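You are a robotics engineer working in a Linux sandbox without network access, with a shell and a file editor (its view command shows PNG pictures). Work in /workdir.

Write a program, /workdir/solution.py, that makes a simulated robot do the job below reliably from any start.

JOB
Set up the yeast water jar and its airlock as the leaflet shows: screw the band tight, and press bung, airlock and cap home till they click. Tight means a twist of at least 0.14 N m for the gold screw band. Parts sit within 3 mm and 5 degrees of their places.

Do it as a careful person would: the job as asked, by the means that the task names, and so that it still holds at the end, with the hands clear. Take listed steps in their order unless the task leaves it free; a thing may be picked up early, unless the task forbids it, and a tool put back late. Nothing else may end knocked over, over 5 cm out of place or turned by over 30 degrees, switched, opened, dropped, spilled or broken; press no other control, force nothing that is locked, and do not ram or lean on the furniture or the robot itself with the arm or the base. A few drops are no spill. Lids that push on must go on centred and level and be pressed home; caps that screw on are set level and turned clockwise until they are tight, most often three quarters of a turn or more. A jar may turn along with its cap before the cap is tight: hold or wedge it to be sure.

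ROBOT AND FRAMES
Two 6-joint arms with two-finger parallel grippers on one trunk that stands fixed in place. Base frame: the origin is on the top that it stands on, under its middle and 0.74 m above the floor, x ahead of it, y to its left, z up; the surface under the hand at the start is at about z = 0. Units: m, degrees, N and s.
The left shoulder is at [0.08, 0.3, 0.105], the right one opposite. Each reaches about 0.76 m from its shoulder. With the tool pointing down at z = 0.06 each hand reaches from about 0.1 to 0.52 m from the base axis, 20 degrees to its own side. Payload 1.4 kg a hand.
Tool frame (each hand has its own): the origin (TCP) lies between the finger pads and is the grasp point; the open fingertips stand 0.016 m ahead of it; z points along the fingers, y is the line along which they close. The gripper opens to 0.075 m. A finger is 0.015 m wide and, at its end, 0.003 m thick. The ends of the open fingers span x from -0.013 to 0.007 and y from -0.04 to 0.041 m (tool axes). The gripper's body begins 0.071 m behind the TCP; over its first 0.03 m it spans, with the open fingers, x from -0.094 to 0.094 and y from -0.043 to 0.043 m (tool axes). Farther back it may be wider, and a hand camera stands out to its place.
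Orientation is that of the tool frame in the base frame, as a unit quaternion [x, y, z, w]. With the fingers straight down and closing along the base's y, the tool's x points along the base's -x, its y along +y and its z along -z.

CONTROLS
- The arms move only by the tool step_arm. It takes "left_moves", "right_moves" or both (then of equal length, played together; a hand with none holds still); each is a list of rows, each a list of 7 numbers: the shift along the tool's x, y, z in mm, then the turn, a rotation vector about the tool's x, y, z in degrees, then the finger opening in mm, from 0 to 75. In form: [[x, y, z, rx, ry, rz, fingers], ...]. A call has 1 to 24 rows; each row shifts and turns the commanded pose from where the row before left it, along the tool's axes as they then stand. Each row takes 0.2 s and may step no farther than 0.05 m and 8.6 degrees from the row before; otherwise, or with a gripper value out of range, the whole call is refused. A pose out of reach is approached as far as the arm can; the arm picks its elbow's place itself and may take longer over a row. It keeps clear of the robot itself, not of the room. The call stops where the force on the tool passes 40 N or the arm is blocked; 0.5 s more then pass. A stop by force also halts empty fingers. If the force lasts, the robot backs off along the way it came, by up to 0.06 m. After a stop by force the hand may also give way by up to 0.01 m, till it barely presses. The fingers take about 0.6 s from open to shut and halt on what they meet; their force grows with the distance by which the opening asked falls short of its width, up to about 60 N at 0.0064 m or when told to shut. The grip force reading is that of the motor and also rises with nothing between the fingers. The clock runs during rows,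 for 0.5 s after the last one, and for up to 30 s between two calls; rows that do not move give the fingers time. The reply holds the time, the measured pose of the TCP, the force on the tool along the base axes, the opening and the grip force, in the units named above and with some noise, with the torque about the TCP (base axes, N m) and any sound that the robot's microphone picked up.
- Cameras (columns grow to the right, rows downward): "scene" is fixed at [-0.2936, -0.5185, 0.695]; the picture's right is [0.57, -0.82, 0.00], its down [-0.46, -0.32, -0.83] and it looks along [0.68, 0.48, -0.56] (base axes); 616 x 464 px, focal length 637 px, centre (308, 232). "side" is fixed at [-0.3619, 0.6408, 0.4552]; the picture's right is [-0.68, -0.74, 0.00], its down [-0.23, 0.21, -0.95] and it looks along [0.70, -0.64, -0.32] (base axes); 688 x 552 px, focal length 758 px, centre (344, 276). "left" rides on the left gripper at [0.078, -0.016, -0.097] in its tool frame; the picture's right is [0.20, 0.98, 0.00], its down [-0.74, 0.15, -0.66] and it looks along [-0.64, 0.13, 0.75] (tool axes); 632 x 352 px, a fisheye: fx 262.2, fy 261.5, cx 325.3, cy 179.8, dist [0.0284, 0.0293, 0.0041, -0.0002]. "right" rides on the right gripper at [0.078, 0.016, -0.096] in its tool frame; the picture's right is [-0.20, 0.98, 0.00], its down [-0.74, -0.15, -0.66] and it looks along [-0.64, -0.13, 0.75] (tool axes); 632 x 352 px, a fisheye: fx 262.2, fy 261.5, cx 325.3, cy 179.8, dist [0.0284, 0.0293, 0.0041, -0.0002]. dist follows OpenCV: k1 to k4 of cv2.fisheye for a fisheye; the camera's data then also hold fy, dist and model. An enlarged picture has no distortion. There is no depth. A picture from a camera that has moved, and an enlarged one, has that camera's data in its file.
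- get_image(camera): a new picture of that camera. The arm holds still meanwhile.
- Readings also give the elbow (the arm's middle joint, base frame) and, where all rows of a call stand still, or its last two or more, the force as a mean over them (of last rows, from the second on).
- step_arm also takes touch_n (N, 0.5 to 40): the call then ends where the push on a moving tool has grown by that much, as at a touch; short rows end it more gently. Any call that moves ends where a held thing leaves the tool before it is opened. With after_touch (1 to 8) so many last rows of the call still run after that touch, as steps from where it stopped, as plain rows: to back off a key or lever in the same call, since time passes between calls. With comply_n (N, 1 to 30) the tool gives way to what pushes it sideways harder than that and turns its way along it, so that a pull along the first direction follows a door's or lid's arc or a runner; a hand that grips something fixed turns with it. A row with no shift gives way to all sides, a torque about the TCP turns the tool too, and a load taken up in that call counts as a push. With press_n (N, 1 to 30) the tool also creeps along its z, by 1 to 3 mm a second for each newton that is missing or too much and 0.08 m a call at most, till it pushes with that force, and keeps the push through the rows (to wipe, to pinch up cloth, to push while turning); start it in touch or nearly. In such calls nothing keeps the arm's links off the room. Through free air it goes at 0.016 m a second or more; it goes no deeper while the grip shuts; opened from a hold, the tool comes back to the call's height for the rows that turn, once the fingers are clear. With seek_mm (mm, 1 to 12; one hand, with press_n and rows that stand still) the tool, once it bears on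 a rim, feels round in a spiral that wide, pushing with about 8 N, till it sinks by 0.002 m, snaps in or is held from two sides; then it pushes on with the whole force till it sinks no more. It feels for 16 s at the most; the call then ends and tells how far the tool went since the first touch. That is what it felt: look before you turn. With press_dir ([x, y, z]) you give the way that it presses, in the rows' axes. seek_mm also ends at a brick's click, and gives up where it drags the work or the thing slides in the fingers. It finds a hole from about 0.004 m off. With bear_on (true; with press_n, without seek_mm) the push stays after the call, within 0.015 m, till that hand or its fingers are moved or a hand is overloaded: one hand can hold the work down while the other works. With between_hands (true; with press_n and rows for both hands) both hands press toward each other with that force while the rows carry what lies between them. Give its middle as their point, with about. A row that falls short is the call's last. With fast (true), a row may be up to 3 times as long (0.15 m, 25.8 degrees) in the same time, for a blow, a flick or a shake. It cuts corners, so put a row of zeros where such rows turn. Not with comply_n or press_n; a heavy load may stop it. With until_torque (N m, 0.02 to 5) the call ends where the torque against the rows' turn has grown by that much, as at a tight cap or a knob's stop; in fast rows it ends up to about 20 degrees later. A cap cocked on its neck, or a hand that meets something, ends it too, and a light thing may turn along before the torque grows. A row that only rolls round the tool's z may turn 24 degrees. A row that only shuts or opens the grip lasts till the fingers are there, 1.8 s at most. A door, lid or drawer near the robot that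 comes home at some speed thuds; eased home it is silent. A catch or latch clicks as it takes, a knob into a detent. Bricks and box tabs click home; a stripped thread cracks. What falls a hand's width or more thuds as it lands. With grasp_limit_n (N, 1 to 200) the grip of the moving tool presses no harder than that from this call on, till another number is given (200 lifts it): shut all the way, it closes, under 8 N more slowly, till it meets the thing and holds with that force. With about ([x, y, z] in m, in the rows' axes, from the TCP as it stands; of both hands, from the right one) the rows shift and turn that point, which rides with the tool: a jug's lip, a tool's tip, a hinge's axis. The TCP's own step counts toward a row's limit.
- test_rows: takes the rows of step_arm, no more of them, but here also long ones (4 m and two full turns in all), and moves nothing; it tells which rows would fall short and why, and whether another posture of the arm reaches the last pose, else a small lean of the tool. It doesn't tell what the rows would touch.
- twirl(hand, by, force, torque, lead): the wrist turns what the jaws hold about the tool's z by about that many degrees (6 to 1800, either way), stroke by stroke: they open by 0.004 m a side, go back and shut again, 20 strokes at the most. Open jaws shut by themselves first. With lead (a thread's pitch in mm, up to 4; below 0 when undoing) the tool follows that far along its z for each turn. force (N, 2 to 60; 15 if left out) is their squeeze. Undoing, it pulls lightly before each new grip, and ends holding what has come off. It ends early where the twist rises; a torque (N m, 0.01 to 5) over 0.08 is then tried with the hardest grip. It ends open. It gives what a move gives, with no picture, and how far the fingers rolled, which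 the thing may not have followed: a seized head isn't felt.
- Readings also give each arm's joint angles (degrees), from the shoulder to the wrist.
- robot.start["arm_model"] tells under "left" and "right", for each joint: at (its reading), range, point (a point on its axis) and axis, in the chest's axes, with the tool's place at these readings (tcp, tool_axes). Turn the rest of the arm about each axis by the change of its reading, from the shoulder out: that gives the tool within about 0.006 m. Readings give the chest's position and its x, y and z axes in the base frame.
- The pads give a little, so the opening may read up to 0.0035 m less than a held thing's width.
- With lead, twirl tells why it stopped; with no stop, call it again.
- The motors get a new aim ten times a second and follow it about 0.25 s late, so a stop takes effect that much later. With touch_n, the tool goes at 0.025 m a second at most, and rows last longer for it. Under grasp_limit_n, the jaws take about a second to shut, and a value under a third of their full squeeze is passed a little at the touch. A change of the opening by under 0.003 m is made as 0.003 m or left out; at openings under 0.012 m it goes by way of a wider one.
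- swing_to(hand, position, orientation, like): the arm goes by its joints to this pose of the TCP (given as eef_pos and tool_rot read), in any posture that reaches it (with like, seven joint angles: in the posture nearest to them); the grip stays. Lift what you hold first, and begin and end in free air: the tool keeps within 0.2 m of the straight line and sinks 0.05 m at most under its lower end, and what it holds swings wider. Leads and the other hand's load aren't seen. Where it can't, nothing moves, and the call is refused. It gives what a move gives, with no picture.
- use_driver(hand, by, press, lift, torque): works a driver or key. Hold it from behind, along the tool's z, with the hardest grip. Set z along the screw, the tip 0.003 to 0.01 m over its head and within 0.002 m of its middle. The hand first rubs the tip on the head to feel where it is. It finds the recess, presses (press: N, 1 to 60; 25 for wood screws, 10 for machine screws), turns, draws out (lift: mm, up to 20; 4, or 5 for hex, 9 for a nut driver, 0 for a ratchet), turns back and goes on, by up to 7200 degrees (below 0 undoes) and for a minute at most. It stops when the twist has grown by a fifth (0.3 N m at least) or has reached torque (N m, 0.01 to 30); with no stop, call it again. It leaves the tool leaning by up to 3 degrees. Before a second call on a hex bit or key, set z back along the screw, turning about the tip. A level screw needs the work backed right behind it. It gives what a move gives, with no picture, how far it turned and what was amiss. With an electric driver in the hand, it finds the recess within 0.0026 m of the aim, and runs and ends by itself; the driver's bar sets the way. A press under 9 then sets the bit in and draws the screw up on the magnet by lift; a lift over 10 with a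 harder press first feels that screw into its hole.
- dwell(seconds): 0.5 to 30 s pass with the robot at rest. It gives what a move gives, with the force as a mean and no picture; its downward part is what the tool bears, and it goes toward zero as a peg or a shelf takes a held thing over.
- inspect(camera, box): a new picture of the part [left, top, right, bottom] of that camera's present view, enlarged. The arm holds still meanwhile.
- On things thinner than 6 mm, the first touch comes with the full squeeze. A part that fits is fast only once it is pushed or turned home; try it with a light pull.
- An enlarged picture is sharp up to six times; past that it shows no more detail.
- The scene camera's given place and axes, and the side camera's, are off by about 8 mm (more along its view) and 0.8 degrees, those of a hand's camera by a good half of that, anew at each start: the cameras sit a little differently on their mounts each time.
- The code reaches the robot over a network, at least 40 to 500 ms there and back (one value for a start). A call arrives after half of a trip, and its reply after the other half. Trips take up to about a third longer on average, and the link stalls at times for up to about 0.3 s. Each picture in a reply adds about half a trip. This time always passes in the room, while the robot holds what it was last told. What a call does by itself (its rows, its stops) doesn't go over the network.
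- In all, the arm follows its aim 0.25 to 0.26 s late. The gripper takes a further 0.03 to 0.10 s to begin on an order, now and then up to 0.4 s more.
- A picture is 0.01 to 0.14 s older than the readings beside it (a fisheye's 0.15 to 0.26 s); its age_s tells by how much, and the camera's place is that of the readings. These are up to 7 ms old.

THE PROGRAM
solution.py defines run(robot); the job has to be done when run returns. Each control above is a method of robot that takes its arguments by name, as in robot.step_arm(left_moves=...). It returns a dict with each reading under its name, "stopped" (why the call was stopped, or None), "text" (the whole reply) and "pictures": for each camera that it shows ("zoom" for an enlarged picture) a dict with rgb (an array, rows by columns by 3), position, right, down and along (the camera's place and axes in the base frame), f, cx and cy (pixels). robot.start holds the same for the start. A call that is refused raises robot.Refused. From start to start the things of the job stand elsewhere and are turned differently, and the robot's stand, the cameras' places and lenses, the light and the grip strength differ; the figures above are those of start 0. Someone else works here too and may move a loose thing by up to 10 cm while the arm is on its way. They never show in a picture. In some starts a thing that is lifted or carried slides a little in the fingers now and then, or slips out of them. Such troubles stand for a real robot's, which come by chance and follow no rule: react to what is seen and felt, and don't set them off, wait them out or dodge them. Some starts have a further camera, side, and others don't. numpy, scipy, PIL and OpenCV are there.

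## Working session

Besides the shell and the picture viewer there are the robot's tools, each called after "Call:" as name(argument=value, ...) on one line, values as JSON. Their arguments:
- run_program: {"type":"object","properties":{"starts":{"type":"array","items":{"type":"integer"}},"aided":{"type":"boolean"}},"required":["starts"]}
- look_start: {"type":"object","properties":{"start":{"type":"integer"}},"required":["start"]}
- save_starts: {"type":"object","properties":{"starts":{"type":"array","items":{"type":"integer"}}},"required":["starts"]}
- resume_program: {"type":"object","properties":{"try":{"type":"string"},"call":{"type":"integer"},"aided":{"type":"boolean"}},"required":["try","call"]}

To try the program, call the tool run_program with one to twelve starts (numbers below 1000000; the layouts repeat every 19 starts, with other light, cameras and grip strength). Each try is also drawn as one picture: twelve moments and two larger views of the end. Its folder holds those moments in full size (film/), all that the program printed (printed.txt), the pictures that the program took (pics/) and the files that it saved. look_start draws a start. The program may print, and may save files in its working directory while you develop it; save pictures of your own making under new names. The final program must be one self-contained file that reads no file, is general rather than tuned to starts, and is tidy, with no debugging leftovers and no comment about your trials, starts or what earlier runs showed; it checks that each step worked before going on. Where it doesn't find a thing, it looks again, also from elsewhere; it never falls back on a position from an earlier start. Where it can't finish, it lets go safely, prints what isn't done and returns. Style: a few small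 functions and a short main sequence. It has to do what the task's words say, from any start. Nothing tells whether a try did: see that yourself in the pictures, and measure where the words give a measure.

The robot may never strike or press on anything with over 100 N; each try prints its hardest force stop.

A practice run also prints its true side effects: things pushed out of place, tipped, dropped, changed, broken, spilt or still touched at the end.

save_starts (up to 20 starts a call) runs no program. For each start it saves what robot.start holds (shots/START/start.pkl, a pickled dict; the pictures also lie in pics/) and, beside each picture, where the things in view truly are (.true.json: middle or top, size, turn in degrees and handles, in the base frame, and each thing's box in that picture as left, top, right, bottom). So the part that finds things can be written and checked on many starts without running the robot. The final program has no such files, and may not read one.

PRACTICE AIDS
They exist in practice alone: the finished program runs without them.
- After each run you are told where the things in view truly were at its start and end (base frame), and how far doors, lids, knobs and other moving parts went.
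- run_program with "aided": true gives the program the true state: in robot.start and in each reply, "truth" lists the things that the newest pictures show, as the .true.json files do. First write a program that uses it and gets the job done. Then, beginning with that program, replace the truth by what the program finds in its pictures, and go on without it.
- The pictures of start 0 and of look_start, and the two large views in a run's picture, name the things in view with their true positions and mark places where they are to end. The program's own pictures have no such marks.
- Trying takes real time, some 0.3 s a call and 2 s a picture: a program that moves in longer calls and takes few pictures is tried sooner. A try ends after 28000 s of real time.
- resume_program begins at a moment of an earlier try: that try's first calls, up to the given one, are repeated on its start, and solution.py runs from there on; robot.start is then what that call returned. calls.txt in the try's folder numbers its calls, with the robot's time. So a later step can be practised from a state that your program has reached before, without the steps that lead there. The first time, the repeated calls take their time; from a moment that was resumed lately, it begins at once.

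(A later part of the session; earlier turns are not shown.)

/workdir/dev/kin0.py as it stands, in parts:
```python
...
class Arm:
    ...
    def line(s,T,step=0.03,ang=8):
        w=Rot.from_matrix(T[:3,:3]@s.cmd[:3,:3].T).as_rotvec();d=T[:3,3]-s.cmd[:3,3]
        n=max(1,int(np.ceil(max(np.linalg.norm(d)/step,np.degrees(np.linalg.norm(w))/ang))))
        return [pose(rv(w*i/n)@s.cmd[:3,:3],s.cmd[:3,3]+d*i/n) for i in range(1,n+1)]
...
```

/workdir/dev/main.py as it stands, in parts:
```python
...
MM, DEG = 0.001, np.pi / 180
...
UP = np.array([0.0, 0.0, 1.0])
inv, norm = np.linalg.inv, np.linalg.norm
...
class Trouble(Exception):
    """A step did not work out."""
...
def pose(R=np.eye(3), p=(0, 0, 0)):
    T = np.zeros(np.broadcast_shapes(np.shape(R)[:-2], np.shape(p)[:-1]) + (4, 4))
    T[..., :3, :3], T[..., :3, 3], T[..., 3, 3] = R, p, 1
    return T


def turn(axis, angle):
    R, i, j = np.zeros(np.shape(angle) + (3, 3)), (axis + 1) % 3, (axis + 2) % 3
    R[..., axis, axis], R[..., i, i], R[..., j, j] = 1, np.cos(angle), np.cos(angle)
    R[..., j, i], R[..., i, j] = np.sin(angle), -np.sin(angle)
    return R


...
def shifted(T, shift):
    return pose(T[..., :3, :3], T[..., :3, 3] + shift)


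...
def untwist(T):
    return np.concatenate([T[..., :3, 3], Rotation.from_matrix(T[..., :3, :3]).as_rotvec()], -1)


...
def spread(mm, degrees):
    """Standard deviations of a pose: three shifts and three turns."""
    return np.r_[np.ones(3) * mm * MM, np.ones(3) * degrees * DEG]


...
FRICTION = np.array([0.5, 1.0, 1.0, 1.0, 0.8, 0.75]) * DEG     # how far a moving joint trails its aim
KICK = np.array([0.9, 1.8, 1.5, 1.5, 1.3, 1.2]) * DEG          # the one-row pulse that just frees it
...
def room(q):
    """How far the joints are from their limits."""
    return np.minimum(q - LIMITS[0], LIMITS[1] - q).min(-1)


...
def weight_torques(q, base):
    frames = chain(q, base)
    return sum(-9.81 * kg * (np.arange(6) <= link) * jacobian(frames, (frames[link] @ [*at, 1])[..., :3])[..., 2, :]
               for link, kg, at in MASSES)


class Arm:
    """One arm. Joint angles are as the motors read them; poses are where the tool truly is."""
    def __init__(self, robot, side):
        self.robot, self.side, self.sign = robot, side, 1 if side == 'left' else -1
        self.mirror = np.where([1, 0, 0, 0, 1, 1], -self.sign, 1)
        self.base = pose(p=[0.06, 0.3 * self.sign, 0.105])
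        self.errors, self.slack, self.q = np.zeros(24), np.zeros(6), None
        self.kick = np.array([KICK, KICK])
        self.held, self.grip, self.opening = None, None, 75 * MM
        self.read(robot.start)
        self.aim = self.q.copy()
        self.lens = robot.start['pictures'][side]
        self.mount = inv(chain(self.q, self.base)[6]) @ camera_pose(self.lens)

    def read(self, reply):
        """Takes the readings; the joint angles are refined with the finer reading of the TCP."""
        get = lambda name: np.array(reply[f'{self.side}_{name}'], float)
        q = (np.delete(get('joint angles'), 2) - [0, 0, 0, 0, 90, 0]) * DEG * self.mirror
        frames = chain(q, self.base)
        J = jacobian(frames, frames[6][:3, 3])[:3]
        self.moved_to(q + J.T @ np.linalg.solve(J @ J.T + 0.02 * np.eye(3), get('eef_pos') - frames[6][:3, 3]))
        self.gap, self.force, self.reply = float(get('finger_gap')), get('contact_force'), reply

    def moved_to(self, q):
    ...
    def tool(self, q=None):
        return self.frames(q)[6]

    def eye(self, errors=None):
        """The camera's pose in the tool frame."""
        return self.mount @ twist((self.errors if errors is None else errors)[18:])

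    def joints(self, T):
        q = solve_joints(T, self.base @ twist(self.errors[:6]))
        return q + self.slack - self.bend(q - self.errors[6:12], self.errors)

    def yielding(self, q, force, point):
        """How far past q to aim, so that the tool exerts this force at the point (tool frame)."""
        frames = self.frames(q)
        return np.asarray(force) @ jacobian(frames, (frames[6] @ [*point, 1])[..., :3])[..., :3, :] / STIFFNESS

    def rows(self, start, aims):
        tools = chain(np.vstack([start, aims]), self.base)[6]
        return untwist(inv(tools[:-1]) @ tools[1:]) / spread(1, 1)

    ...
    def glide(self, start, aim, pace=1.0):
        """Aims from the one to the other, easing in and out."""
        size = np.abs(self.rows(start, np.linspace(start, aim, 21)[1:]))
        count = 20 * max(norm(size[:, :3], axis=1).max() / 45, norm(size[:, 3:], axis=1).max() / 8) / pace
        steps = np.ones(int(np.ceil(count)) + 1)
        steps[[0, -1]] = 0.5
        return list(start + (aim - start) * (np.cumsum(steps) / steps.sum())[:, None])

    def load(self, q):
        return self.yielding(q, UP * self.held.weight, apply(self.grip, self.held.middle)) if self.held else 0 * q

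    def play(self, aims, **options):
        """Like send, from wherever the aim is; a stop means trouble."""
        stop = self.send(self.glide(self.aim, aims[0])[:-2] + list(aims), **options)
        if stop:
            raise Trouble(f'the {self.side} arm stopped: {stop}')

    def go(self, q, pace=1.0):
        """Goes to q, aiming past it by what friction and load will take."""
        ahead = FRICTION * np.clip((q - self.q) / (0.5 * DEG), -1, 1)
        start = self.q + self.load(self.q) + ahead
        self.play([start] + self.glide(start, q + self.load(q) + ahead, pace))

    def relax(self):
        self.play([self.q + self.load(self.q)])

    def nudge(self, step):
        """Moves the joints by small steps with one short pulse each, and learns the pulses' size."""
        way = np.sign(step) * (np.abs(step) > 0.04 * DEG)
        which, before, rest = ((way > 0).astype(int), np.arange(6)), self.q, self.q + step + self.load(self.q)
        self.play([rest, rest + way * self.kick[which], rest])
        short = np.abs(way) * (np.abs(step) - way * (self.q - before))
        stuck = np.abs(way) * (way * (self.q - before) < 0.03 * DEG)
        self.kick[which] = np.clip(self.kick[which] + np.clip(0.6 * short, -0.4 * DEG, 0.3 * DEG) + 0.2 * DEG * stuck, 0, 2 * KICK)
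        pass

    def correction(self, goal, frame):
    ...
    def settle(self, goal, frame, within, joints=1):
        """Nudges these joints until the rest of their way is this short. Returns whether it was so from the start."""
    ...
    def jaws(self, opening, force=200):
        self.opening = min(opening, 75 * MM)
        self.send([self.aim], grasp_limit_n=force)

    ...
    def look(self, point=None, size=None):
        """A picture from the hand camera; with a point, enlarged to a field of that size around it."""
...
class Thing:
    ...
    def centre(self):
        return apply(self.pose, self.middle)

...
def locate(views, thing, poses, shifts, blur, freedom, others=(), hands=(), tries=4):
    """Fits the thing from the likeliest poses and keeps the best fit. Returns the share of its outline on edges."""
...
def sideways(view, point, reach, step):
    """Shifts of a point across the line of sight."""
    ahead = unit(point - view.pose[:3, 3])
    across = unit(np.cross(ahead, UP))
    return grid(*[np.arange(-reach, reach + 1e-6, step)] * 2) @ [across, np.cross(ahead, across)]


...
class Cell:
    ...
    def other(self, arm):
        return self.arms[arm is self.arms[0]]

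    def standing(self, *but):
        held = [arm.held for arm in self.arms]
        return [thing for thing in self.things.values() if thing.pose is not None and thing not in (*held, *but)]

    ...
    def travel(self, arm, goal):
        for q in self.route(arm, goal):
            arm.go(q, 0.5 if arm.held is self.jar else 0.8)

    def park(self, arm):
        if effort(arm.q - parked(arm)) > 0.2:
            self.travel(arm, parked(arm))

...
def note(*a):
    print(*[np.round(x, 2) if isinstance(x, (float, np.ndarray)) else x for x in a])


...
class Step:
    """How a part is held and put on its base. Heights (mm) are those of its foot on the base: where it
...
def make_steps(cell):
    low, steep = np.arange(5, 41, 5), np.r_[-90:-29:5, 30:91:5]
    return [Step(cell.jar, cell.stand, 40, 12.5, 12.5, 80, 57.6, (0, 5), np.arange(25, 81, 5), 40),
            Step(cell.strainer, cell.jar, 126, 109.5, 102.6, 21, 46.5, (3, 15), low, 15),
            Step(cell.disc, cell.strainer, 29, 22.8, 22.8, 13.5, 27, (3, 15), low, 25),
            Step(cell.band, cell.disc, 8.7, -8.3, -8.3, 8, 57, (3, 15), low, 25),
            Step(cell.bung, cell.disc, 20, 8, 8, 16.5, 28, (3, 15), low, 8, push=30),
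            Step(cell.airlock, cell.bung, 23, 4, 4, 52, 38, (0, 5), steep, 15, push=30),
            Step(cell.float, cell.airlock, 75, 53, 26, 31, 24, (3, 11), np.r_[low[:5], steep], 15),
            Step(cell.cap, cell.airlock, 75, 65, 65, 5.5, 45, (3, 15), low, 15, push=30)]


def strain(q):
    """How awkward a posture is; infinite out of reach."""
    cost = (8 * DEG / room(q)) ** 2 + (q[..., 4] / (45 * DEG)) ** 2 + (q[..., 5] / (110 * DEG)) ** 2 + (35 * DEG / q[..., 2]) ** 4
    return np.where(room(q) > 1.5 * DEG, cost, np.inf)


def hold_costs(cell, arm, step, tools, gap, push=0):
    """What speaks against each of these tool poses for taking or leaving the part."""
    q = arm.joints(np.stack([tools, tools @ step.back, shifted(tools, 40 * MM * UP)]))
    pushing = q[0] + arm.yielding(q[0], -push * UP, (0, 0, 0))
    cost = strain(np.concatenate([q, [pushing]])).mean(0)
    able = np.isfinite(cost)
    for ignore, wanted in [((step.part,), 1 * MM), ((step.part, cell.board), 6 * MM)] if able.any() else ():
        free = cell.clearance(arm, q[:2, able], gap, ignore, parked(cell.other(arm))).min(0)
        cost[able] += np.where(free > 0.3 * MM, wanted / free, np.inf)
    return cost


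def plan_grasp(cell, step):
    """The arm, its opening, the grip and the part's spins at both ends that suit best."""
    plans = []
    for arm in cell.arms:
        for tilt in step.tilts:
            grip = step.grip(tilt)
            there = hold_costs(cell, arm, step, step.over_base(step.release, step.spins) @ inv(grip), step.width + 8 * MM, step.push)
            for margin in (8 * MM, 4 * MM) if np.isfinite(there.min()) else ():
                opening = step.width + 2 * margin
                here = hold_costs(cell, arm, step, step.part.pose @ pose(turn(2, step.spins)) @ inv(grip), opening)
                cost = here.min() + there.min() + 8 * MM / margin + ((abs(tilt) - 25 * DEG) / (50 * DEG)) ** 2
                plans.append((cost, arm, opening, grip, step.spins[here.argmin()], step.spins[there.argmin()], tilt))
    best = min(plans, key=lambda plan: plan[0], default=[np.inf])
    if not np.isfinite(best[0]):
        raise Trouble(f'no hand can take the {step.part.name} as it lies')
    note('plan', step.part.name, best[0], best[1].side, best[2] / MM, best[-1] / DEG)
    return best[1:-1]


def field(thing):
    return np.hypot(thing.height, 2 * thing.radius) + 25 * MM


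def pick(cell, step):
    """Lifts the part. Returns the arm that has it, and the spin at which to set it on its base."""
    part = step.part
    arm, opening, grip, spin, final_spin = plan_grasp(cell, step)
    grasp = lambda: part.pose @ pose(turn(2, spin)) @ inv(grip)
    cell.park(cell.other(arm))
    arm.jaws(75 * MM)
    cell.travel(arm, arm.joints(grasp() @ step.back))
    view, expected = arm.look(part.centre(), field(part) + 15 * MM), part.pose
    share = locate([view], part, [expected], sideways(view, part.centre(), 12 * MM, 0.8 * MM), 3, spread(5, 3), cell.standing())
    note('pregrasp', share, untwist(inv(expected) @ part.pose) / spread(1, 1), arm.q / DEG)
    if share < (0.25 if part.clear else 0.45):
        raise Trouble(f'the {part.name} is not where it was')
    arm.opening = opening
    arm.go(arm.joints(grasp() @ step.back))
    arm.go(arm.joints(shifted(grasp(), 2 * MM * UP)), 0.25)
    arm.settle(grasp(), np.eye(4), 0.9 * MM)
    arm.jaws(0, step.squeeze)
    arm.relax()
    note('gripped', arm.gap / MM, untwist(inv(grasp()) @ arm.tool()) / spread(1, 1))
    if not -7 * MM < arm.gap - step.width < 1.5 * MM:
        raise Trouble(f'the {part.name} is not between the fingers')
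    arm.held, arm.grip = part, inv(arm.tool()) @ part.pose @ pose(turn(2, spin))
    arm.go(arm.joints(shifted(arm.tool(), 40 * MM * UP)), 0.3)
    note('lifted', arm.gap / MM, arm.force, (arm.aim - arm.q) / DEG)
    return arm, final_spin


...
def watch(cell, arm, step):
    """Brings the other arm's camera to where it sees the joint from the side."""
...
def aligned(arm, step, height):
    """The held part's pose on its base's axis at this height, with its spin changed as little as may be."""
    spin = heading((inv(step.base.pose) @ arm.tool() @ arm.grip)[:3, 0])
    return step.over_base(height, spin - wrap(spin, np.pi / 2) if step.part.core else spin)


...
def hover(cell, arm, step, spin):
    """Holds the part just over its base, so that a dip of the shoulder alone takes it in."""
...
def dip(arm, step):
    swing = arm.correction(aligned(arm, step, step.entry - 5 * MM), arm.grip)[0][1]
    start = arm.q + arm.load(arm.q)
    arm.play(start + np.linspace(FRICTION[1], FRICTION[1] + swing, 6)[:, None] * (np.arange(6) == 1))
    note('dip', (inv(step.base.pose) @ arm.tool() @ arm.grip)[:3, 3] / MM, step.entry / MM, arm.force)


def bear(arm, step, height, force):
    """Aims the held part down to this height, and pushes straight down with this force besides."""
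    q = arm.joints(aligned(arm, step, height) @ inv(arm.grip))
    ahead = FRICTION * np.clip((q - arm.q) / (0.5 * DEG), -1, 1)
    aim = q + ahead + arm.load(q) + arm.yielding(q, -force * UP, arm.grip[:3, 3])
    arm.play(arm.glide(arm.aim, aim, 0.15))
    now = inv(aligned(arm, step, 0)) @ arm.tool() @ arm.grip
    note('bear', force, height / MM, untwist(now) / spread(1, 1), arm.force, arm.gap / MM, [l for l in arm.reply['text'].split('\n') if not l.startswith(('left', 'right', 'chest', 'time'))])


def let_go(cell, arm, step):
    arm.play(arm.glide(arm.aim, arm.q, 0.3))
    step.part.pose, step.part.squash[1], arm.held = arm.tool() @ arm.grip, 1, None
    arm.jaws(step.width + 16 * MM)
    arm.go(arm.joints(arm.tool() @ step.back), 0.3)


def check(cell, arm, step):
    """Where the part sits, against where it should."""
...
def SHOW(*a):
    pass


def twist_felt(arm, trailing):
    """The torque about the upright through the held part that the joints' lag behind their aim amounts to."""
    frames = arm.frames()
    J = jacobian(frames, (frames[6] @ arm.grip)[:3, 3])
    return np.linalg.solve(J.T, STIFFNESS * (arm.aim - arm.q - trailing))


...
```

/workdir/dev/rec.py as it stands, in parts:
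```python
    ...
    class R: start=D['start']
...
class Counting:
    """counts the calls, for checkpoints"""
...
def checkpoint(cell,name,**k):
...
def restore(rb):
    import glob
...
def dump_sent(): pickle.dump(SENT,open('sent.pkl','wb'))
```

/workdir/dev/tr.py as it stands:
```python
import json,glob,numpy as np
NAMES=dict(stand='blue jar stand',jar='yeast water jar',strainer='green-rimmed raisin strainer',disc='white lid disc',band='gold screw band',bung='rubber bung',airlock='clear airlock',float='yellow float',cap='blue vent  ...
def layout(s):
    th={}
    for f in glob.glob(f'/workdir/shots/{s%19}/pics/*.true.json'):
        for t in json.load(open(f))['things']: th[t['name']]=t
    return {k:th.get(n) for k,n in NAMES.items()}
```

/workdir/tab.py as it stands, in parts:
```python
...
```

```bash
cd /workdir; python3 tab.py; ls runs; cat dev/fake.py dev/t4.py dev/t5.py dev/t6.py dev/mont.py; ls cp
```

```text
0 S stand 335,37 y177; jar 444,188 y178; str 225,233; disc 310,330; float 250,-186; band 385,278; bung 212,76; lock 344,-156 y12; cap 344,-229; rest 410,-95; board 370,70; leaf 645,-170;  []
1 S stand 357,101 y108; jar 490,179 y-169; str 225,218; disc 321,251; float 175,42 y-90 T90 z0.012; band 505,300; bung 229,-94; lock 440,-38 y-11; cap 367,-177; rest 410,-95; board 370,70; leaf 650,-155;  []
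2 S stand 437,35 y19; jar 467,388 y8; str 302,61; disc 310,330; float 247,-244; band 505,256; bung 285,-46; lock 502,-164 y-75; cap 374,-171; rest 410,-95; board 370,70; leaf 645,-170;  []
3 S stand 300,20 y-90; jar 419,350 y46; str 151,224; disc 260,280; float 158,-29; band 424,53; bung 155,70; lock 451,-173 y-15; cap 316,-306; rest 360,-145; board 320,20; leaf 595,-220;  []
4 S stand 329,2 y-70; jar 324,197 y-163; str 163,202; disc 260,280; float 229,-289; band 382,336; bung 223,-211; lock 411,-268 y69; cap 336,-283; rest 360,-145; board 320,20; leaf 595,-220;  []
5 S stand 356,41 y162; jar 495,88 y129; str 218,209; disc 310,330; float 171,25 y88 T90 z0.012; band 492,322; bung 284,172; lock 348,-127 y-99; cap 425,-228; rest 410,-95; board 370,70; leaf 648,-171;  []
6 S stand 418,78 y-121; jar 490,239 y24; str 234,172; disc 310,330; float 225,-39; band 445,389; bung 277,0; lock 411,-196 y-15; cap 464,-254; rest 410,-95; board 370,70; leaf 648,-190;  []
7 S stand 364,12 y-177; jar 502,127 y-21; str 252,116; disc 310,230; float 273,-288; band 388,269; bung 218,-321; lock 504,-125 y103; cap 458,-275; rest 410,-195; board 370,-30; leaf 646,-256;  []
8 S stand 382,215 y94; jar 435,346 y74; str 221,157; disc 328,373; float 228,-67; band 424,477; bung 291,-16; lock 463,103 y82; cap 439,-147; rest 410,5; board 370,170; leaf 645,-70;  []
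9 S stand 300,120 y-90; jar 421,103 y110; str 165,178; disc 260,380; float 250,-209; band 454,292; bung 192,87; lock 326,-240 y-142; cap 448,-147; rest 360,-45; board 320,120; leaf 595,-120;  []
10 S stand 435,81 y38; jar 435,381 y-116; str 237,194; disc 310,330; float 275,134; band 503,260; bung 248,-174; lock 504,-99 y-45; cap 430,-189; rest 410,-95; board 370,70; leaf 645,-170;  []
11 S stand 376,-76 y0; jar 397,283 y120; str 255,-189; disc 310,230; float 232,-123; band 515,-8; bung 218,-73; lock 461,-306 y37; cap 429,-384; rest 410,-195; board 370,-30; leaf 645,-270;  []
12 S stand 390,19 y-135; jar 382,254 y-156; str 166,199; disc 260,280; float 184,8; band 358,340; bung 159,-170; lock 441,-221 y-18; cap 306,-283; rest 360,-145; board 320,20; leaf 595,-220;  []
13 S stand 337,36 y88; jar 506,339 y-14; str 257,265; disc 310,330; float 210,-211; band 373,157; bung 277,134; lock 494,7 y-77; cap 370,-240; rest 410,-95; board 370,70; leaf 645,-170;  []
14 S stand 377,-63 y-93; jar 446,82 y-84; str 209,165; disc 310,230; float 261,-310; band 389,311; bung 260,-142; lock 447,-256 y-173; cap 447,-310; rest 410,-195; board 370,-30; leaf 645,-270;  []
15 S stand 342,13 y-166; jar 477,94 y5; str 229,199; disc 328,168; float 202,-15; band 480,324; bung 272,-103; lock 506,-106 y53; cap 401,-350; rest 410,-145; board 370,20; leaf 645,-220;  ['picket fence', 'slotted drying block']
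16 S stand 460,67 y-89; jar 401,254 y83; str 280,144; disc 310,330; float 176,-15 y-90 T89 z0.012; band 365,434; bung 216,167; lock 411,-280 y-83; cap 366,-189; rest 410,-95; board 370,70; leaf 645,-170;  []
17 S stand 350,170 y-90; jar 471,470 y-135; str 232,233; disc 327,375; float 224,-85; band 477,191; bung 250,-5; lock 377,69 y10 T44 z0.041; cap 469,-139; rest 410,5; board 370,170; leaf 645,-70;  []
18 S stand 284,14 y-135; jar 433,50 y-109; str 162,205; disc 260,280; float 129,14 y95 T89 z0.012; band 383,282; bung 221,-114; lock 435,-280 y-117; cap 301,-244; rest 360,-145; board 320,20; leaf 595,-220;  ['small tower storey']
002_start1
003_start0
004_start0
005_start0
006_start22
006_start3
006_start41
007_start3
008_start3
009_start3
010_start20
010_start33
010_start36
010_start37
010_start42
010_start49
010_start53
010_start65
011_start37
011_start38
012_start37
012_start55
012_start57
013_start57
014_start57
015_start57
016_start57
017_start57
018_start57
019_start57
020_start57
"""an ideal robot without pictures, to shake out plain bugs"""
import pickle,numpy as np,main
from main import *
class Fake:
    def __init__(s,n):
        s.start=pickle.load(open(f'/workdir/shots/{n%19}/start.pkl','rb'));s.r=dict(s.start);s.a={k:Arm(s,k) for k in ('left','right')};s.T={k:chain(a.q,a.base)[6] for k,a in s.a.items()};s.t=0
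    def rep(s):
        for k,a in s.a.items():
            q=solve_joints(s.T[k],a.base);s.r[k+'_joint angles']=np.insert(q*a.mirror/DEG+[0,0,0,0,90,0],2,0);s.r[k+'_eef_pos']=s.T[k][:3,3]
        return dict(s.r,stopped=None,text='',time_s=s.t)
    def step_arm(s,left_moves=(),right_moves=(),**k):
        for sd,m in (('left',left_moves),('right',right_moves)):
            for r in m:
                assert norm(r[:3])<=50 and norm(r[3:6])<=8.6,r
                s.T[sd]=s.T[sd]@twist(np.array(r[:6])*spread(1,1));s.t+=.2;s.r[sd+'_finger_gap']=r[6]/1e3
        s.t+=.7;return s.rep()
    def swing_to(s,**k): return s.rep()
import sys,time;sys.path.insert(0,'/workdir/dev');sys.path.insert(0,'/workdir')
import main
from main import *
from fake import *
import tr
def truth(cell,L,names):
    for n in names:
        t=L[n];th=cell.things[n];R=turn(2,t['yaw']*DEG+(np.pi/2 if n=='board' else 0))@turn(1,-t['tilt']*DEG)
        th.pose=pose(R,np.array(t['centre'])-R@th.middle)
def note(*a):
    if a[0]=='plan': print('%s %.1f%s %d %d|'%(a[1][:4],a[2],a[3][0],a[4]-0,a[5]+.5*np.sign(a[5])),end=' ')
main.note=note
if __name__=='__main__':
  for n in range(19):
    cell=Cell(Fake(n));L=tr.layout(n);rise(cell);t=time.time();truth(cell,L,L);cell.surveyed=True;print(n,end=': ')
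    for step in make_steps(cell):
        try: plan_grasp(cell,step)
        except Trouble as e: print('FAIL',step.part.name,end='| ')
        step.part.pose=step.over_base(step.seat)
    print(round(time.time()-t,1))
from t4 import *
main.locate=lambda *a,**k:1
main.measure=lambda *a,**k:1
main.sideways=lambda *a:0
Arm.look=lambda *a:None
Arm.settle=lambda *a:True
_j=Arm.jaws
W=[0]
def jaws(s,o,f=0): _j(s,o or W[0],f)
Arm.jaws=jaws
main.FRICTION*=0
main.note=lambda *a:0
for n in map(int,sys.argv[1:]) if sys.argv[1:] else range(19):
    cell=Cell(Fake(n));L=tr.layout(n);rise(cell);t=time.time();truth(cell,L,L);cell.surveyed=True;print(n,end=': ')
    for step in make_steps(cell):
        W[0]=step.width;step.part.weight=0;at='pick'
        try:
            arm,spin=pick(cell,step);at='hover';hover(cell,arm,step,spin);w=cell.other(arm)
            P=step.over_base(step.entry)[:3,3];d=[(a.tool()@a.eye())[:3,3]-P for a in (arm,w)]
            print('%s%d/%d'%(arm.side[0],abs(wrap(heading(d[0])-heading(d[1])))/DEG,norm(d[1])*100),end=' ')
            bear(arm,step,step.release,0);let_go(cell,arm,step)
        except Trouble as e:
            print('FAIL',step.part.name,at,e,end='| ')
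            for a in cell.arms: a.held=None;a.go(parked(a))
        step.part.pose=step.over_base(step.seat)
    print(round(time.time()-t,1),int(cell.arms[0].robot.t))
from t4 import *
main.note=lambda *a:0
for n in (0,2,6,8,10,11,14,16):
    cell=Cell(Fake(n));L=tr.layout(n);truth(cell,L,L);S=make_steps(cell);print(n,end=': ')
    for s in S: s.part.pose=s.over_base(s.seat)
    for s in (S[4],S[5],S[7]):
        for arm in cell.arms:
            best=(0,)
            if s is S[5]: s.grip_height=.067;s.pad=np.array([.003,0,.015])
            for tilt in np.arange(5,61,5)*DEG:
                T=s.over_base(s.seat,s.spins)@inv(s.grip(tilt));q=arm.joints(T);ok=room(q)>3*DEG;q=q[ok];T=T[ok]
                for F in range(6,40,2):
                    if not len(q): break
                    a=q+arm.yielding(q,-F*UP,s.pad);d=norm(arm.tool(a)[:,:3,3]-T[:,:3,3],axis=1);k=(d<.088)&(room(a)>0)
                    if k.any(): best=max(best,(F,-round(tilt/DEG),round(q[k][0,4]/DEG)))
            print(s.part.name[:4],arm.side[0],best,end=' ')
    print()
from PIL import Image, ImageDraw
import numpy as np
def mont(ims,path,cols=3,w=632,h=None,labels=None):
    ims=[Image.fromarray(np.asarray(i).astype(np.uint8)) if not isinstance(i,Image.Image) else i for i in ims]
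    if h is None: h=max(int(i.size[1]*w/i.size[0]) for i in ims)
    M=Image.new('RGB',(cols*w,((len(ims)+cols-1)//cols)*h))
    for j,i in enumerate(ims):
        s=min(w/i.size[0],h/i.size[1]);i=i.convert('RGB').resize((int(i.size[0]*s),int(i.size[1]*s)),Image.LANCZOS)
        if labels: ImageDraw.Draw(i).text((3,3),str(labels[j]),fill=(255,255,0))
        M.paste(i,((j%cols)*w,(j//cols)*h))
    M.save(path)
57_133.30.pkl
57_134.40.pkl
57_237.20.pkl
57_328.10.pkl
57_398.50.pkl
57_476.00.pkl
57_516.80.pkl
57_566.40.pkl
57_613.90.pkl
57_661.80.pkl
57_666.60.pkl
57_677.30.pkl
57_804.00.pkl
```

View /workdir/start0/pics/000_scene.png

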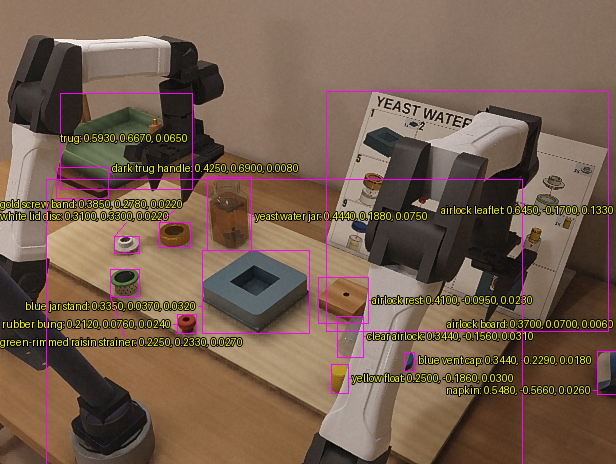

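```bash
cd /workdir; ls runs/*/sent.pkl; cat > dev/f1.py <<'E'
import sys;sys.path.insert(0,'/workdir/dev')
from main import *
import pickle,glob
np.set_printoptions(linewidth=200,suppress=True,precision=2)
for f in sorted(glob.glob('/workdir/runs/*/sent.pkl')):
    S=pickle.load(open(f,'rb'));print(f,len(S))
    for s in S:
        if s['by'][1]=='go':
            d=s['q']-s['q0'];lag=(s['aims'][-1]-s['q']-s['load'])/DEG
            g=weight_torques(s['q'],np.eye(4))
            print(s['side'][0],(s['held'] or '')[:4].ljust(4),s['by'][2][:6].ljust(6),len(s['aims']),'d',(d/DEG).round(0),'lag',lag,'g',g[1:5])
print(S[-1]['text'])
E
python3 dev/f1.py | cut -c1-200 | tail -60
```

```text
runs/015_start57/sent.pkl
runs/016_start57/sent.pkl
runs/017_start57/sent.pkl
runs/018_start57/sent.pkl
runs/019_start57/sent.pkl
runs/020_start57/sent.pkl
l      pick   7 d [ -0.  10.   3. -13.   0.  -0.] lag [-0.35  0.55  1.   -1.33 -0.4  -0.37] g [4.68 5.01 0.63 0.  ]
l band pick   6 d [ 0. -3. -6.  9.  0. -0.] lag [-0.04 -1.06 -1.71  1.58  0.03  0.06] g [4.52 5.28 0.63 0.  ]
l band travel 9 d [-31.   8. -43.  31. -17. -24.] lag [-0.69  1.01 -1.7   1.75 -1.52 -1.36] g [5.52 5.22 0.73 0.1 ]
l band travel 5 d [-14.   9.  -5.   8.  -1. -14.] lag [-0.59  1.72 -2.91  2.   -1.29 -1.85] g [6.55 5.07 0.49 0.1 ]
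l band hover  3 d [-0.  0.  2. -2. -0. -1.] lag [-0.78  0.16  0.42 -0.75 -1.06 -1.07] g [6.61 5.11 0.48 0.11]
r      travel 26 d [ 67.  -8.  26. -39. -43. -68.] lag [ 0.15 -0.39  0.05 -0.65 -1.47 -1.21] g [2.99 5.72 0.99 0.19]
l band hover  4 d [ 0.  0.  2. -1.  0. -0.] lag [-0.01  0.84  0.66 -0.71  0.71 -0.16] g [6.65 5.15 0.48 0.1 ]
r      travel 26 d [-67.   9. -27.  40.  42.  69.] lag [-0.04  0.69 -1.55  1.22  1.38  1.31] g [3.19 4.81 0.57 0.01]
/workdir/runs/016_start57/sent.pkl 5
/workdir/runs/017_start57/sent.pkl 99
/workdir/runs/018_start57/sent.pkl 20
l      let_go 7 d [ -4.   1. -14.  14.  -1.  -4.] lag [-0.81  0.54 -0.19  0.71 -0.78 -1.41] g [6.75 4.79 0.33 0.13]
l      travel 15 d [ -2. -34.  61. -38.  29.  70.] lag [-0.55 -1.11  1.32 -1.58  1.2   1.75] g [ 2.72  5.31  0.53 -0.03]
l      pick   3 d [-0.  2. -0.  1. -0.  0.] lag [-0.6   0.69 -1.53  1.08 -0.43  0.39] g [ 2.9   5.26  0.49 -0.03]
l      pick   7 d [ -1.   7.   5. -12.  -1.  -0.] lag [-0.94  0.74  0.74 -1.08 -0.79 -1.02] g [ 3.64  5.04  0.5  -0.02]
/workdir/runs/019_start57/sent.pkl 19
/workdir/runs/020_start57/sent.pkl 138
l      travel 15 d [ -2. -34.  61. -38.  29.  70.] lag [-0.57 -1.12  1.37 -1.62  1.21  1.75] g [ 2.72  5.31  0.53 -0.03]
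l      pick   3 d [-0.  2. -0.  1. -0.  0.] lag [-0.76  0.54 -1.5   0.98 -0.37  0.56] g [ 2.91  5.26  0.49 -0.03]
l      pick   7 d [ -1.   7.   5. -12.  -1.  -0.] lag [-0.93  0.54  0.74 -1.03 -0.81 -1.05] g [ 3.65  5.03  0.5  -0.02]
l bung pick   6 d [ 1. -2. -7. 10.  0.  0.] lag [-0.45 -0.97 -1.44  1.19  0.07  0.15] g [ 3.51  5.24  0.51 -0.03]
l bung travel 8 d [  6.  10. -44.  26.  -1.  -2.] lag [ 0.16  1.19 -1.79  1.82 -0.62 -1.3 ] g [ 4.62  5.06  0.7  -0.02]
l bung travel 4 d [  6.  17. -15.   6.  -1.  -3.] lag [-0.12  0.65 -1.59  1.32 -0.62 -1.5 ] g [ 6.79  4.95  0.53 -0.02]
l bung hover  3 d [-0. -0.  3. -2.  0. -0.] lag [-0.84 -1.84  1.25 -1.16 -0.09 -1.28] g [ 6.81  5.02  0.53 -0.02]
r      travel 17 d [ 97. -19.  31. -45.  11.   5.] lag [ 0.63 -0.79  1.65 -1.77  1.13  0.53] g [ 1.8   5.78  1.19 -0.04]
l bung hover  4 d [-0. -0.  3. -2.  0. -0.] lag [-0.36 -1.51  0.96 -1.01  0.86 -1.11] g [ 6.83  5.09  0.52 -0.03]
l      let_go 6 d [ 1. -1. -9. 11.  0.  0.] lag [ 0.09 -1.02 -1.65  1.5   0.28  0.61] g [ 6.28  4.91  0.54 -0.02]
r      travel 17 d [-96.  19. -29.  44. -11.  -5.] lag [ 0.01  0.66 -1.85  1.7  -0.75 -0.23] g [3.21 4.83 0.58 0.  ]
l      travel 4 d [ 0.  3. -9.  1.  4.  9.] lag [-0.04  1.71 -2.49  1.81  1.27  1.54] g [ 6.62  4.79  0.62 -0.04]
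l      travel 21 d [-30.  28.  -0. -13. -24.  84.] lag [-0.77  0.82 -0.17 -1.31 -1.3   1.35] g [10.36  5.16  0.37  0.24]
l      pick   3 d [-1. -0.  0. -0. -1. -0.] lag [-0.64 -0.75  1.39 -1.06 -0.95 -0.65] g [10.37  5.17  0.37  0.24]
l      pick   8 d [  3.   4.   6. -12.   0.   2.] lag [ 0.13  1.84 -0.11 -0.35  0.8   0.66] g [10.77  5.15  0.4   0.24]
l airl pick   5 d [ 0. -0. -6.  8. -0.  0.] lag [ 0.03 -1.7  -2.26  1.67  0.05  0.07] g [10.79  5.18  0.38  0.23]
l airl travel 16 d [ 19. -47.  29. -19.  17. -55.] lag [ 0.2  -1.18  0.97 -1.17  0.78 -1.65] g [5.41 5.7  1.1  0.04]
l airl travel 10 d [  8. -20.  28. -24.   3. -41.] lag [ 0.32 -1.39  1.53 -1.77  0.75 -1.76] g [ 3.02  6.04  1.3  -0.01]
l airl hover  3 d [-0. -1.  3. -2.  0. -1.] lag [-0.25 -1.07  1.12 -1.75  0.23 -1.21] g [ 2.96  6.07  1.3  -0.01]
r      travel 20 d [ 99. -18.  26. -41.  -4.  -8.] lag [ 0.72 -0.22  0.83 -1.48 -0.68 -0.86] g [1.77 5.71 1.2  0.01]
l airl hover  4 d [ 0.  2.  1. -1.  1. -1.] lag [ 0.14  0.44  1.13 -1.31  0.75 -1.23] g [ 3.19  6.08  1.29 -0.01]
time_s: 957.3
left_eef_pos: [0.3346, 0.0368, 0.2228]
left_tool_rot: [0.329, 0.741, -0.233, 0.537]
left_contact_force: [-1.5, 0.8, 1.6]
left_wrist_torque: [0.02, 0.05, 0.0]
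left_finger_gap: 0.0361
left_grip_force: 58.0
left_joint angles: [41.7, -23.6, 0.0, 128.8, 3.2, 84.6, -2.2]
left_elbow: [-0.0038, 0.357, 0.3469]
right_eef_pos: [0.2383, -0.0419, 0.2649]
right_tool_rot: [-0.472, 0.719, 0.226, 0.457]
right_contact_force: [0.4, -0.3, 0.2]
right_wrist_torque: [0.03, -0.02, 0.0]
right_finger_gap: 0.075
right_grip_force: 0.0
right_joint angles: [54.2, -30.3, 0.0, 114.0, 35.1, 85.3, -9.6]
right_elbow: [-0.0059, -0.3921, 0.333]
left joints allow a turn about the tool's z of: [110.0, -120.0]
chest position: [-0.0, 0.0002, 0.105]
chest axes: [[1.0, 0.0, 0.0], [0.0, 1.0, 0.0], [0.0, 0.0, 1.0]]
stops so far: 1
stopped in row 6 (left hand): the arm was blocked; the commanded pose is now the measured one
```

```bash
cd /workdir; grep -h -B1 -A3 "heard" runs/020_start57/printed.txt | cut -c1-400 | head -20; grep -n "snap\|heard" -r runs/020_start57/calls.txt | head; python3 - <<'E'
import pickle
s=pickle.load(open('shots/0/start.pkl','rb'));print(s.keys())
E
tail -32 runs/020_start57/printed.txt | cut -c1-260
```

```text
bear 10 8.0 [-0.09  0.81 10.95  0.03 -0.56  0.  ] [-1.5  1.4 11.2] 26.8 []
bear 14 8.0 [-0.27  0.87  5.85 -0.02  0.41  0.  ] [-0.7 -1.4 14.8] 26.7 ['heard: snap']
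bear 18 8.0 [-1.48  0.81  5.44 -0.03  0.67  0.  ] [-0.3 -1.  16.4] 26.7 []
bear 22 8.0 [-2.95  0.76  3.57 -0.06  1.07  0.  ] [ 1.4 -0.1 19.2] 26.7 []
bear 26 8.0 [-2.76  0.77  3.57 -0.06  1.09  0.  ] [-0.1 -0.2 21.3] 26.7 []
dict_keys(['stopped', 'text', 'time_s', 'left_eef_pos', 'left_tool_rot', 'left_contact_force', 'left_wrist_torque', 'left_finger_gap', 'left_grip_force', 'left_joint angles', 'left_elbow', 'right_eef_pos', 'right_tool_rot', 'right_contact_force', 'right_wrist_torque', 'right_finger_gap', 'right_grip_force', 'right_joint angles', 'right_elbow', 'chest position', 'chest axes', 'pictures', 'arm_model'])
 measure [0.47 0.59 0.6  0.45] [ 0.28  0.81 -0.34 -0.39  0.35  0.83] on base [ 0.79  0.72 22.77  0.23  0.87  0.73]
  -> show08
 gauge left [-0.4  -0.45 -0.6 ] [0.38 0.7  0.44]
 gauge right [-2.03  1.62 -0.59] [0.82 0.7  0.43]
 measure [0.49 0.77 0.72 0.46] [ 0.02  0.37  0.25 -0.11  0.16 -0.3 ] on base [ 0.51  1.09 22.47 -0.05  1.21  0.41]
  -> show09
 gauge left [-0.62 -0.78 -1.4 ] [0.4  0.49 0.36]
 gauge right [-2.61  2.18 -0.2 ] [0.47 0.66 0.49]
 measure [0.45 0.58 0.67 0.45] [-0.98 -0.49 -0.29 -0.31  1.16  0.12] on base [ 0.05 -0.02 13.78 -0.58  1.97  0.27]
  -> show10
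dip [-0.05 -0.02 13.54] 23.0 [ 0.3 -0.6 -0.2]
bear 0 4.0 [-0.    0.77  5.59 -0.29 -0.32 -0.  ] [ 1.  -0.5  1.6] 36.7 []
bear 3 4.0 [-0.44  0.66  3.96 -0.3  -0.19 -0.  ] [-0.5  1.5  3.6] 36.7 []
bear 6 4.0 [-0.61 -0.9   3.6  -0.3  -0.12 -0.  ] [-1.8  1.4  5.8] 36.1 []
bear 10 4.0 [-1.73 -0.98 -1.49 -0.34  0.96  0.  ] [-2.4  1.3  9. ] 36.1 []
Traceback (most recent call last):
  File "solution.py", line 22, in run
    try: work(cell)
         ~~~~^^^^^^
  File "solution.py", line 35, in work
    bear(arm,step,step.release,F)
    ~~~~^^^^^^^^^^^^^^^^^^^^^^^^^
  File "/workdir/dev/main.py", line 991, in bear
    arm.play(arm.glide(arm.aim, aim, 0.15))
    ~~~~~~~~^^^^^^^^^^^^^^^^^^^^^^^^^^^^^^^
  File "/workdir/dev/main.py", line 220, in play
    raise Trouble(f'the {self.side} arm stopped: {stop}')
main.Trouble: the left arm stopped: stopped in row 6 (left hand): the arm was blocked; the commanded pose is now the measured one
```

```bash
cd /workdir; python3 - <<'E'
import re
p='src/b_arm.py';s=open(p).read()
s=s.replace("""        self.kick[which] = np.clip(self.kick[which] + np.clip(0.6 * short, -0.4 * DEG, 0.3 * DEG) + 0.2 * DEG * stuck, 0, 2 * KICK)
        pass
""","""        self.kick[which] = np.clip(self.kick[which] + np.clip(0.6 * short, -0.4 * DEG, 0.3 * DEG) + 0.2 * DEG * stuck, 0, 2 * KICK)
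""").replace("""            pass
""","")
s=s.replace("""        self.gap, self.force, self.reply = float(get('finger_gap')), get('contact_force'), reply
""","""        self.gap, self.force, self.torque, self.reply = float(get('finger_gap')), get('contact_force'), get('wrist_torque'), reply
        self.snapped |= any(line.startswith('heard') and ('snap' in line or 'click' in line) for line in reply['text'].splitlines())
""").replace("""        self.held, self.grip, self.opening = None, None, 75 * MM
""","""        self.held, self.grip, self.opening, self.snapped = None, None, 75 * MM, False
""")
s=s.replace("""        self.kick = np.array([KICK, KICK])
""","""        self.kick, self.trail = np.array([KICK, KICK]), np.array([FRICTION, FRICTION])
""")
s=s.replace('''        """Goes to q, aiming past it by what friction and load will take."""
        ahead = FRICTION * np.clip((q - self.q) / (0.5 * DEG), -1, 1)
        start = self.q + self.load(self.q) + ahead
        self.play([start] + self.glide(start, q + self.load(q) + ahead, pace))
''','''        """Goes to q, aiming past it by what friction and load will take, and learns how much that is."""
        way, ahead = np.sign(q - self.q) * (np.abs(q - self.q) > 1.5 * DEG), self.lead(q - self.q)
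        start = self.q + self.load(self.q) + ahead
        self.play([start] + self.glide(start, q + self.load(q) + ahead, pace))
        which = (way > 0).astype(int), np.arange(6)
        self.trail[which] = np.clip(self.trail[which] + 0.2 * np.clip(way * (q - self.q), -DEG, DEG), 0, 3 * FRICTION)
''').replace('''    def go(self, q, pace=1.0):''','''    def lead(self, change):
        """How far to aim ahead of joints that are to move by this much."""
        return np.where(change > 0, self.trail[1], self.trail[0]) * np.clip(change / (0.5 * DEG), -1, 1)

    def go(self, q, pace=1.0):''')
open(p,'w').write(s)

p='src/f_pick.py';s=open(p).read()
i=s.index('def pick(cell, step):')
s=s[:i]+'''def take(cell, step, arm, opening, grip, spin):
    """Closes the fingers on the part, after a close look at it."""
    part = step.part
    grasp = lambda: part.pose @ pose(turn(2, spin)) @ inv(grip)
    cell.park(cell.other(arm))
    arm.jaws(75 * MM)
    cell.travel(arm, arm.joints(grasp() @ step.back))
    view, expected = arm.look(part.centre(), field(part) + 15 * MM), part.pose
    share = locate([view], part, [expected], sideways(view, part.centre(), 12 * MM, 0.8 * MM), 3, spread(5, 3), cell.standing())
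    note('pregrasp', share, untwist(inv(expected) @ part.pose) / spread(1, 1), arm.q / DEG)
    SHOW([view], [part], cell)
    if share < (0.25 if part.clear else 0.45):
        raise Trouble(f'the {part.name} is not where it was')
    arm.opening = opening
    arm.go(arm.joints(grasp() @ step.back))
    arm.go(arm.joints(shifted(grasp(), 2 * MM * UP)), 0.25)
    arm.settle(grasp(), np.eye(4), 0.9 * MM)
    arm.jaws(0, step.squeeze)
    arm.relax()
    note('gripped', arm.gap / MM, untwist(inv(grasp()) @ arm.tool()) / spread(1, 1))
    if not -7 * MM < arm.gap - step.width < 1.5 * MM:
        raise Trouble(f'the {part.name} is not between the fingers')
    arm.held, arm.grip = part, inv(arm.tool()) @ part.pose @ pose(turn(2, spin))


def pick(cell, step):
    """Lifts the part. Returns the arm that has it, and the spin at which to set it on its base."""
    arm, opening, grip, spin, final_spin = plan_grasp(cell, step)
    take(cell, step, arm, opening, grip, spin)
    arm.go(arm.joints(shifted(arm.tool(), 40 * MM * UP)), 0.3)
    note('lifted', arm.gap / MM, arm.force, (arm.aim - arm.q) / DEG)
    return arm, final_spin

'''
s=s.replace('''    pushing = q[0] + arm.yielding(q[0], -push * UP, (0, 0, 0))
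    cost = strain(np.concatenate([q, [pushing]])).mean(0)
''','''    pushing = q[0] + arm.yielding(q[0], -push * UP, (0, 0, 0))
    cost = strain(np.concatenate([q, [pushing]])).mean(0) + (arm.overreach(q[0], pushing) / 0.05) ** 2
''').replace('''                here = hold_costs(cell, arm, step, step.part.pose @ pose(turn(2, step.spins)) @ inv(grip), opening)
''','''                here = hold_costs(cell, arm, step, step.part.pose @ pose(turn(2, step.spins)) @ inv(grip), opening, push)
''').replace('def plan_grasp(cell, step):','def plan_grasp(cell, step, push=0):')
s=s.replace("8, push=30)","8, push=16)").replace("steep, 15, push=30)","steep, 15, push=4)").replace("low, 15, push=30)","low, 15, push=16)")
open(p,'w').write(s)
p='src/b_arm.py';s=open(p).read()
s=s.replace('''    def rows(self, start, aims):''','''    def overreach(self, q, aim):
        return norm((self.tool(aim) - self.tool(q))[..., :3, 3], axis=-1)

    def rows(self, start, aims):''')
open(p,'w').write(s)

p='src/g_place.py';s=open(p).read()
i=s.index('def bear(');j=s.index('def let_go')
s=s[:i]+'''def bearing(arm, step, height, force, spin=0.0):
    """The aim that takes the held part to this height, turned by spin, and pushes it down with this force."""
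    q = arm.joints(aligned(arm, step, height) @ pose(turn(2, spin)) @ inv(arm.grip))
    return q + arm.lead(q - arm.q) + arm.load(q) + arm.yielding(q, -force * UP, arm.grip[:3, 3])


def bear(arm, step, height, force):
    arm.play(arm.glide(arm.aim, bearing(arm, step, height, force), 0.15))
    now = inv(aligned(arm, step, 0)) @ arm.tool() @ arm.grip
    note('bear', force, height / MM, untwist(now) / spread(1, 1), arm.force, arm.gap / MM, arm.overreach(arm.q, arm.aim) / MM, arm.snapped)


def press(arm, step):
    """Pushes harder and harder, as far as the arm can. Returns whether the part snapped in."""
    for force in range(3, 36, 3):
        aim = bearing(arm, step, step.seat, force)
        if arm.snapped or arm.overreach(arm.q, aim) > 88 * MM or room(aim) < 0:
            break
        bear(arm, step, step.seat, force)
        if force == 3:
            arm.jaws(0, 40)
    return arm.snapped


'''+s[j:]
i=s.index('def twist_felt')
s=s[:i]
open(p,'w').write(s)
E
./build.sh
cat > solution.py <<'E'
import sys;sys.path.insert(0,'/workdir/dev')
from main import *
from rec import *
import tr,os,time,copy
def truth(cell,L,names):
    for n in names:
        t=L[n];th=cell.things[n];R=turn(2,t['yaw']*DEG+(np.pi/2 if n=='board' else 0))@turn(1,-t['tilt']*DEG)
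        th.pose=pose(R,np.array(t['centre'])-R@th.middle+cell.off)
def run(robot):
    robot=Counting(robot);L=tr.layout(int(os.getcwd().split('start')[-1].split('_')[0]))
    cell,k=restore(robot);[setattr(t,'squash',np.ones(3)) for t in cell.things.values()]
    for a in cell.arms: a.trail=getattr(a,'trail',np.array([FRICTION,FRICTION]))
    TAG[0]='work'
    try: work(cell)
    finally: dump_sent()
Arm.snapped=False
def work(cell):
    steps=make_steps(cell)
    for i,step in enumerate(steps[len(cell.stack)-1:]):
        if i: checkpoint(cell,step.part.name)
        arm,spin=pick(cell,step);arm.snapped=False
        hover(cell,arm,step,spin)
        dip(arm,step)
        bear(arm,step,step.release,0)
        if step.part is cell.airlock:
            bear(arm,step,step.release,3)
            let_go(cell,arm,step);check(cell,arm,step)
            step=Step(cell.airlock, cell.bung, 23, 4, 4, 67, 38, (3, 15), np.arange(5,41,5), 15, push=16)
            checkpoint(cell,'regrip')
            arm,opening,grip,spin,_=plan_grasp(cell,step,16)
            take(cell,step,arm,opening,grip,spin)
        if step.push: print('pressed',press(arm,step))
        let_go(cell,arm,step);watch(cell,arm,step);check(cell,arm,step);cell.stack.append(step.part)
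    checkpoint(cell,'end')
E
```

```text
(no output)
```

Call:
resume_program(try="020_start57", call=454, aided=true)

```text
start 57: the program ran to its end; ended at 1221 s after 242 calls; force stops 0; side effects: none; picture: runs/021_start57/film.png
truly, at the start (base frame, m): blue jar stand middle [0.335, 0.037, 0.032], turned 177.0 degrees; yeast water jar middle [0.444, 0.188, 0.075], turned 178.0 degrees; green-rimmed raisin strainer middle [0.225, 0.233, 0.027], turned -21.0 degrees; white lid disc middle [0.31, 0.33, 0.022], turned -90.0 degrees; yellow float middle [0.25, -0.186, 0.03], turned -43.0 degrees; gold screw band middle [0.385, 0.278, 0.022], turned -8.0 degrees; rubber bung middle [0.212, 0.076, 0.024], turned -100.0 degrees; clear airlock middle [0.344, -0.156, 0.031], turned 12.0 degrees; blue vent cap middle [0.344, -0.229, 0.018], turned -39.0 degrees; airlock rest middle [0.41, -0.095, 0.023], turned -90.0 degrees; airlock board middle [0.37, 0.07, 0.006], turned -90.0 degrees; airlock leaflet middle [0.645, -0.17, 0.133], turned -90.0 degrees; napkin middle [0.548, -0.566, 0.026], its own corners [[0.475, -0.494, 0.001], [0.531, -0.618, 0.001], [0.5, -0.659, 0.01], [0.69, -0.5, 0.003]], 23% lying open; dark trug handle middle [0.425, 0.69, 0.008], turned -90.0 degrees; trug middle [0.593, 0.667, 0.065], turned -93.0 degrees
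truly, at the end (base frame, m): blue jar stand middle [0.335, 0.037, 0.032], turned 176.0 degrees; yeast water jar middle [0.336, 0.037, 0.087], turned 175.0 degrees; green-rimmed raisin strainer middle [0.336, 0.036, 0.141], turned -85.0 degrees; white lid disc middle [0.337, 0.035, 0.159], turned -147.0 degrees; yellow float middle [0.34, 0.035, 0.206], turned -11.0 degrees; gold screw band middle [0.336, 0.037, 0.151], turned 169.0 degrees; rubber bung middle [0.337, 0.035, 0.169], turned -84.0 degrees; clear airlock middle [0.337, 0.035, 0.198], turned 122.0 degrees; blue vent cap middle [0.337, 0.035, 0.232], turned 1.0 degrees; airlock board middle [0.37, 0.07, 0.006], turned -90.0 degrees; airlock rest middle [0.41, -0.095, 0.023], turned -90.0 degrees
2
dip [ 1.36  1.77 69.97] 75.0 [ 0.8  0.  -1.4]
bear 0 53.0 [ 0.61  1.56 52.08  0.15  0.07 -0.  ] [ 1.1 -0.7  0.5] 23.8 5.17 False
 gauge left [-0.11 -0.67  0.95] [0.   0.07 0.57]
 gauge right [-1.03  0.96  0.99] [0.   0.32 0.44]
check float [0.56 0.   0.32 0.5 ] [ 1.47  1.47  2.65 -0.12 -0.16 -0.03]
  -> show13
CHECKPOINT cap call 618 t 1091.0
plan cap 5.51 left 61.0 40.0
pregrasp 0.84 [-2.16 -2.66 -0.05 -0.02  0.06 -0.01] [-61.13  39.41  68.75  29.66   1.9    1.55]
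  -> show14
gripped 44.1 [-0.38 -0.59  0.36  0.51  0.13 -0.07]
lifted 44.1 [-0.6  0.7 -1.3] [-0.13 -1.7  -0.21  0.62 -0.01  0.14]
 gauge left [0.38 0.1  0.94] [0.26 0.32 0.75]
 gauge right [-3.16  1.28  0.98] [0.27 0.48 0.38]
 measure [0.56 0.25 0.49 0.64] [-0.53 -0.43  2.5   0.21  0.32  0.07] on base [ 4.29 -2.17 90.69  0.14  0.2  18.02]
  -> show15
 gauge left [-0.07  1.48 -1.73] [0.34 0.5  0.4 ]
 gauge right [-2.88  0.84 -0.59] [0.49 0.53 0.22]
 measure [0.65 0.46 0.54 0.31] [-1.52  0.73 -1.86  0.   -0.71  0.05] on base [-0.73 -0.35 71.32  0.4   0.   18.02]
  -> show16
 gauge left [-0.2   1.1  -1.73] [0.52 0.5  0.41]
 gauge right [-2.88  0.84 -0.59] [0.28 0.61 0.25]
 measure [0.67 0.4  0.57 0.36] [ 0.1  -0.29 -0.17  0.04  0.01  0.02] on base [ 1.31 -0.41 72.25  0.41 -0.52 18.12]
  -> show17
 gauge left [-0.09  1.07 -1.34] [0.46 0.48 0.45]
 gauge right [-2.1   0.66 -0.2 ] [0.3  0.59 0.26]
 measure [0.65 0.45 0.53 0.42] [ 0.03  0.23  0.33 -0.   -0.06 -0.7 ] on base [ 0.64 -0.12 72.24  0.53 -0.52 17.44]
  -> show18
 gauge left [-0.11  1.5  -1.72] [0.52 0.5  0.43]
 gauge right [-2.96  0.61 -1.76] [0.29 0.34 0.29]
 measure [0.6  0.41 0.43 0.39] [ 0.27  0.04 -0.67  0.05 -0.34  0.03] on base [-0.28  0.66 76.38 -0.17 -0.89 17.31]
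  -> show19
dip [ 2.48  0.4  68.94] 75.0 [-1.2  1.  -1.1]
bear 0 65.0 [ 1.71  0.26 65.95 -0.04 -0.37 -0.  ] [ 0.9 -2.3  2.2] 44.1 4.05 False
bear 3 65.0 [ 1.07  0.12 65.11  0.04 -0.21  0.  ] [-0.9 -0.5  2.7] 44.1 18.18 False
bear 6 65.0 [ 0.33  0.03 64.53  0.06 -0.02  0.  ] [0.8 0.3 4.4] 43.9 29.29 False
bear 9 65.0 [-0.23 -0.06 63.41  0.11  0.27 -0.  ] [0.5 0.6 7.3] 43.9 40.56 False
bear 12 65.0 [-0.82  0.22 62.74  0.19  0.45 -0.  ] [ 0.1 -0.2  9.5] 43.9 50.45 False
bear 15 65.0 [-1.5   0.32 60.99  0.33  0.86 -0.  ] [-0.4 -0.6 10.5] 43.9 60.07 True
pressed True
 gauge left [-0.42  1.61 -2.01] [0.5  0.51 0.04]
 gauge right [-2.19  0.42 -1.34] [0.47 0.61 0.26]
check cap [0.7  0.47 0.54 0.33] [-0.03  0.24 -0.26  0.33 -0.27  0.21]
  -> show20
CHECKPOINT end call 696 t 1221.2
```

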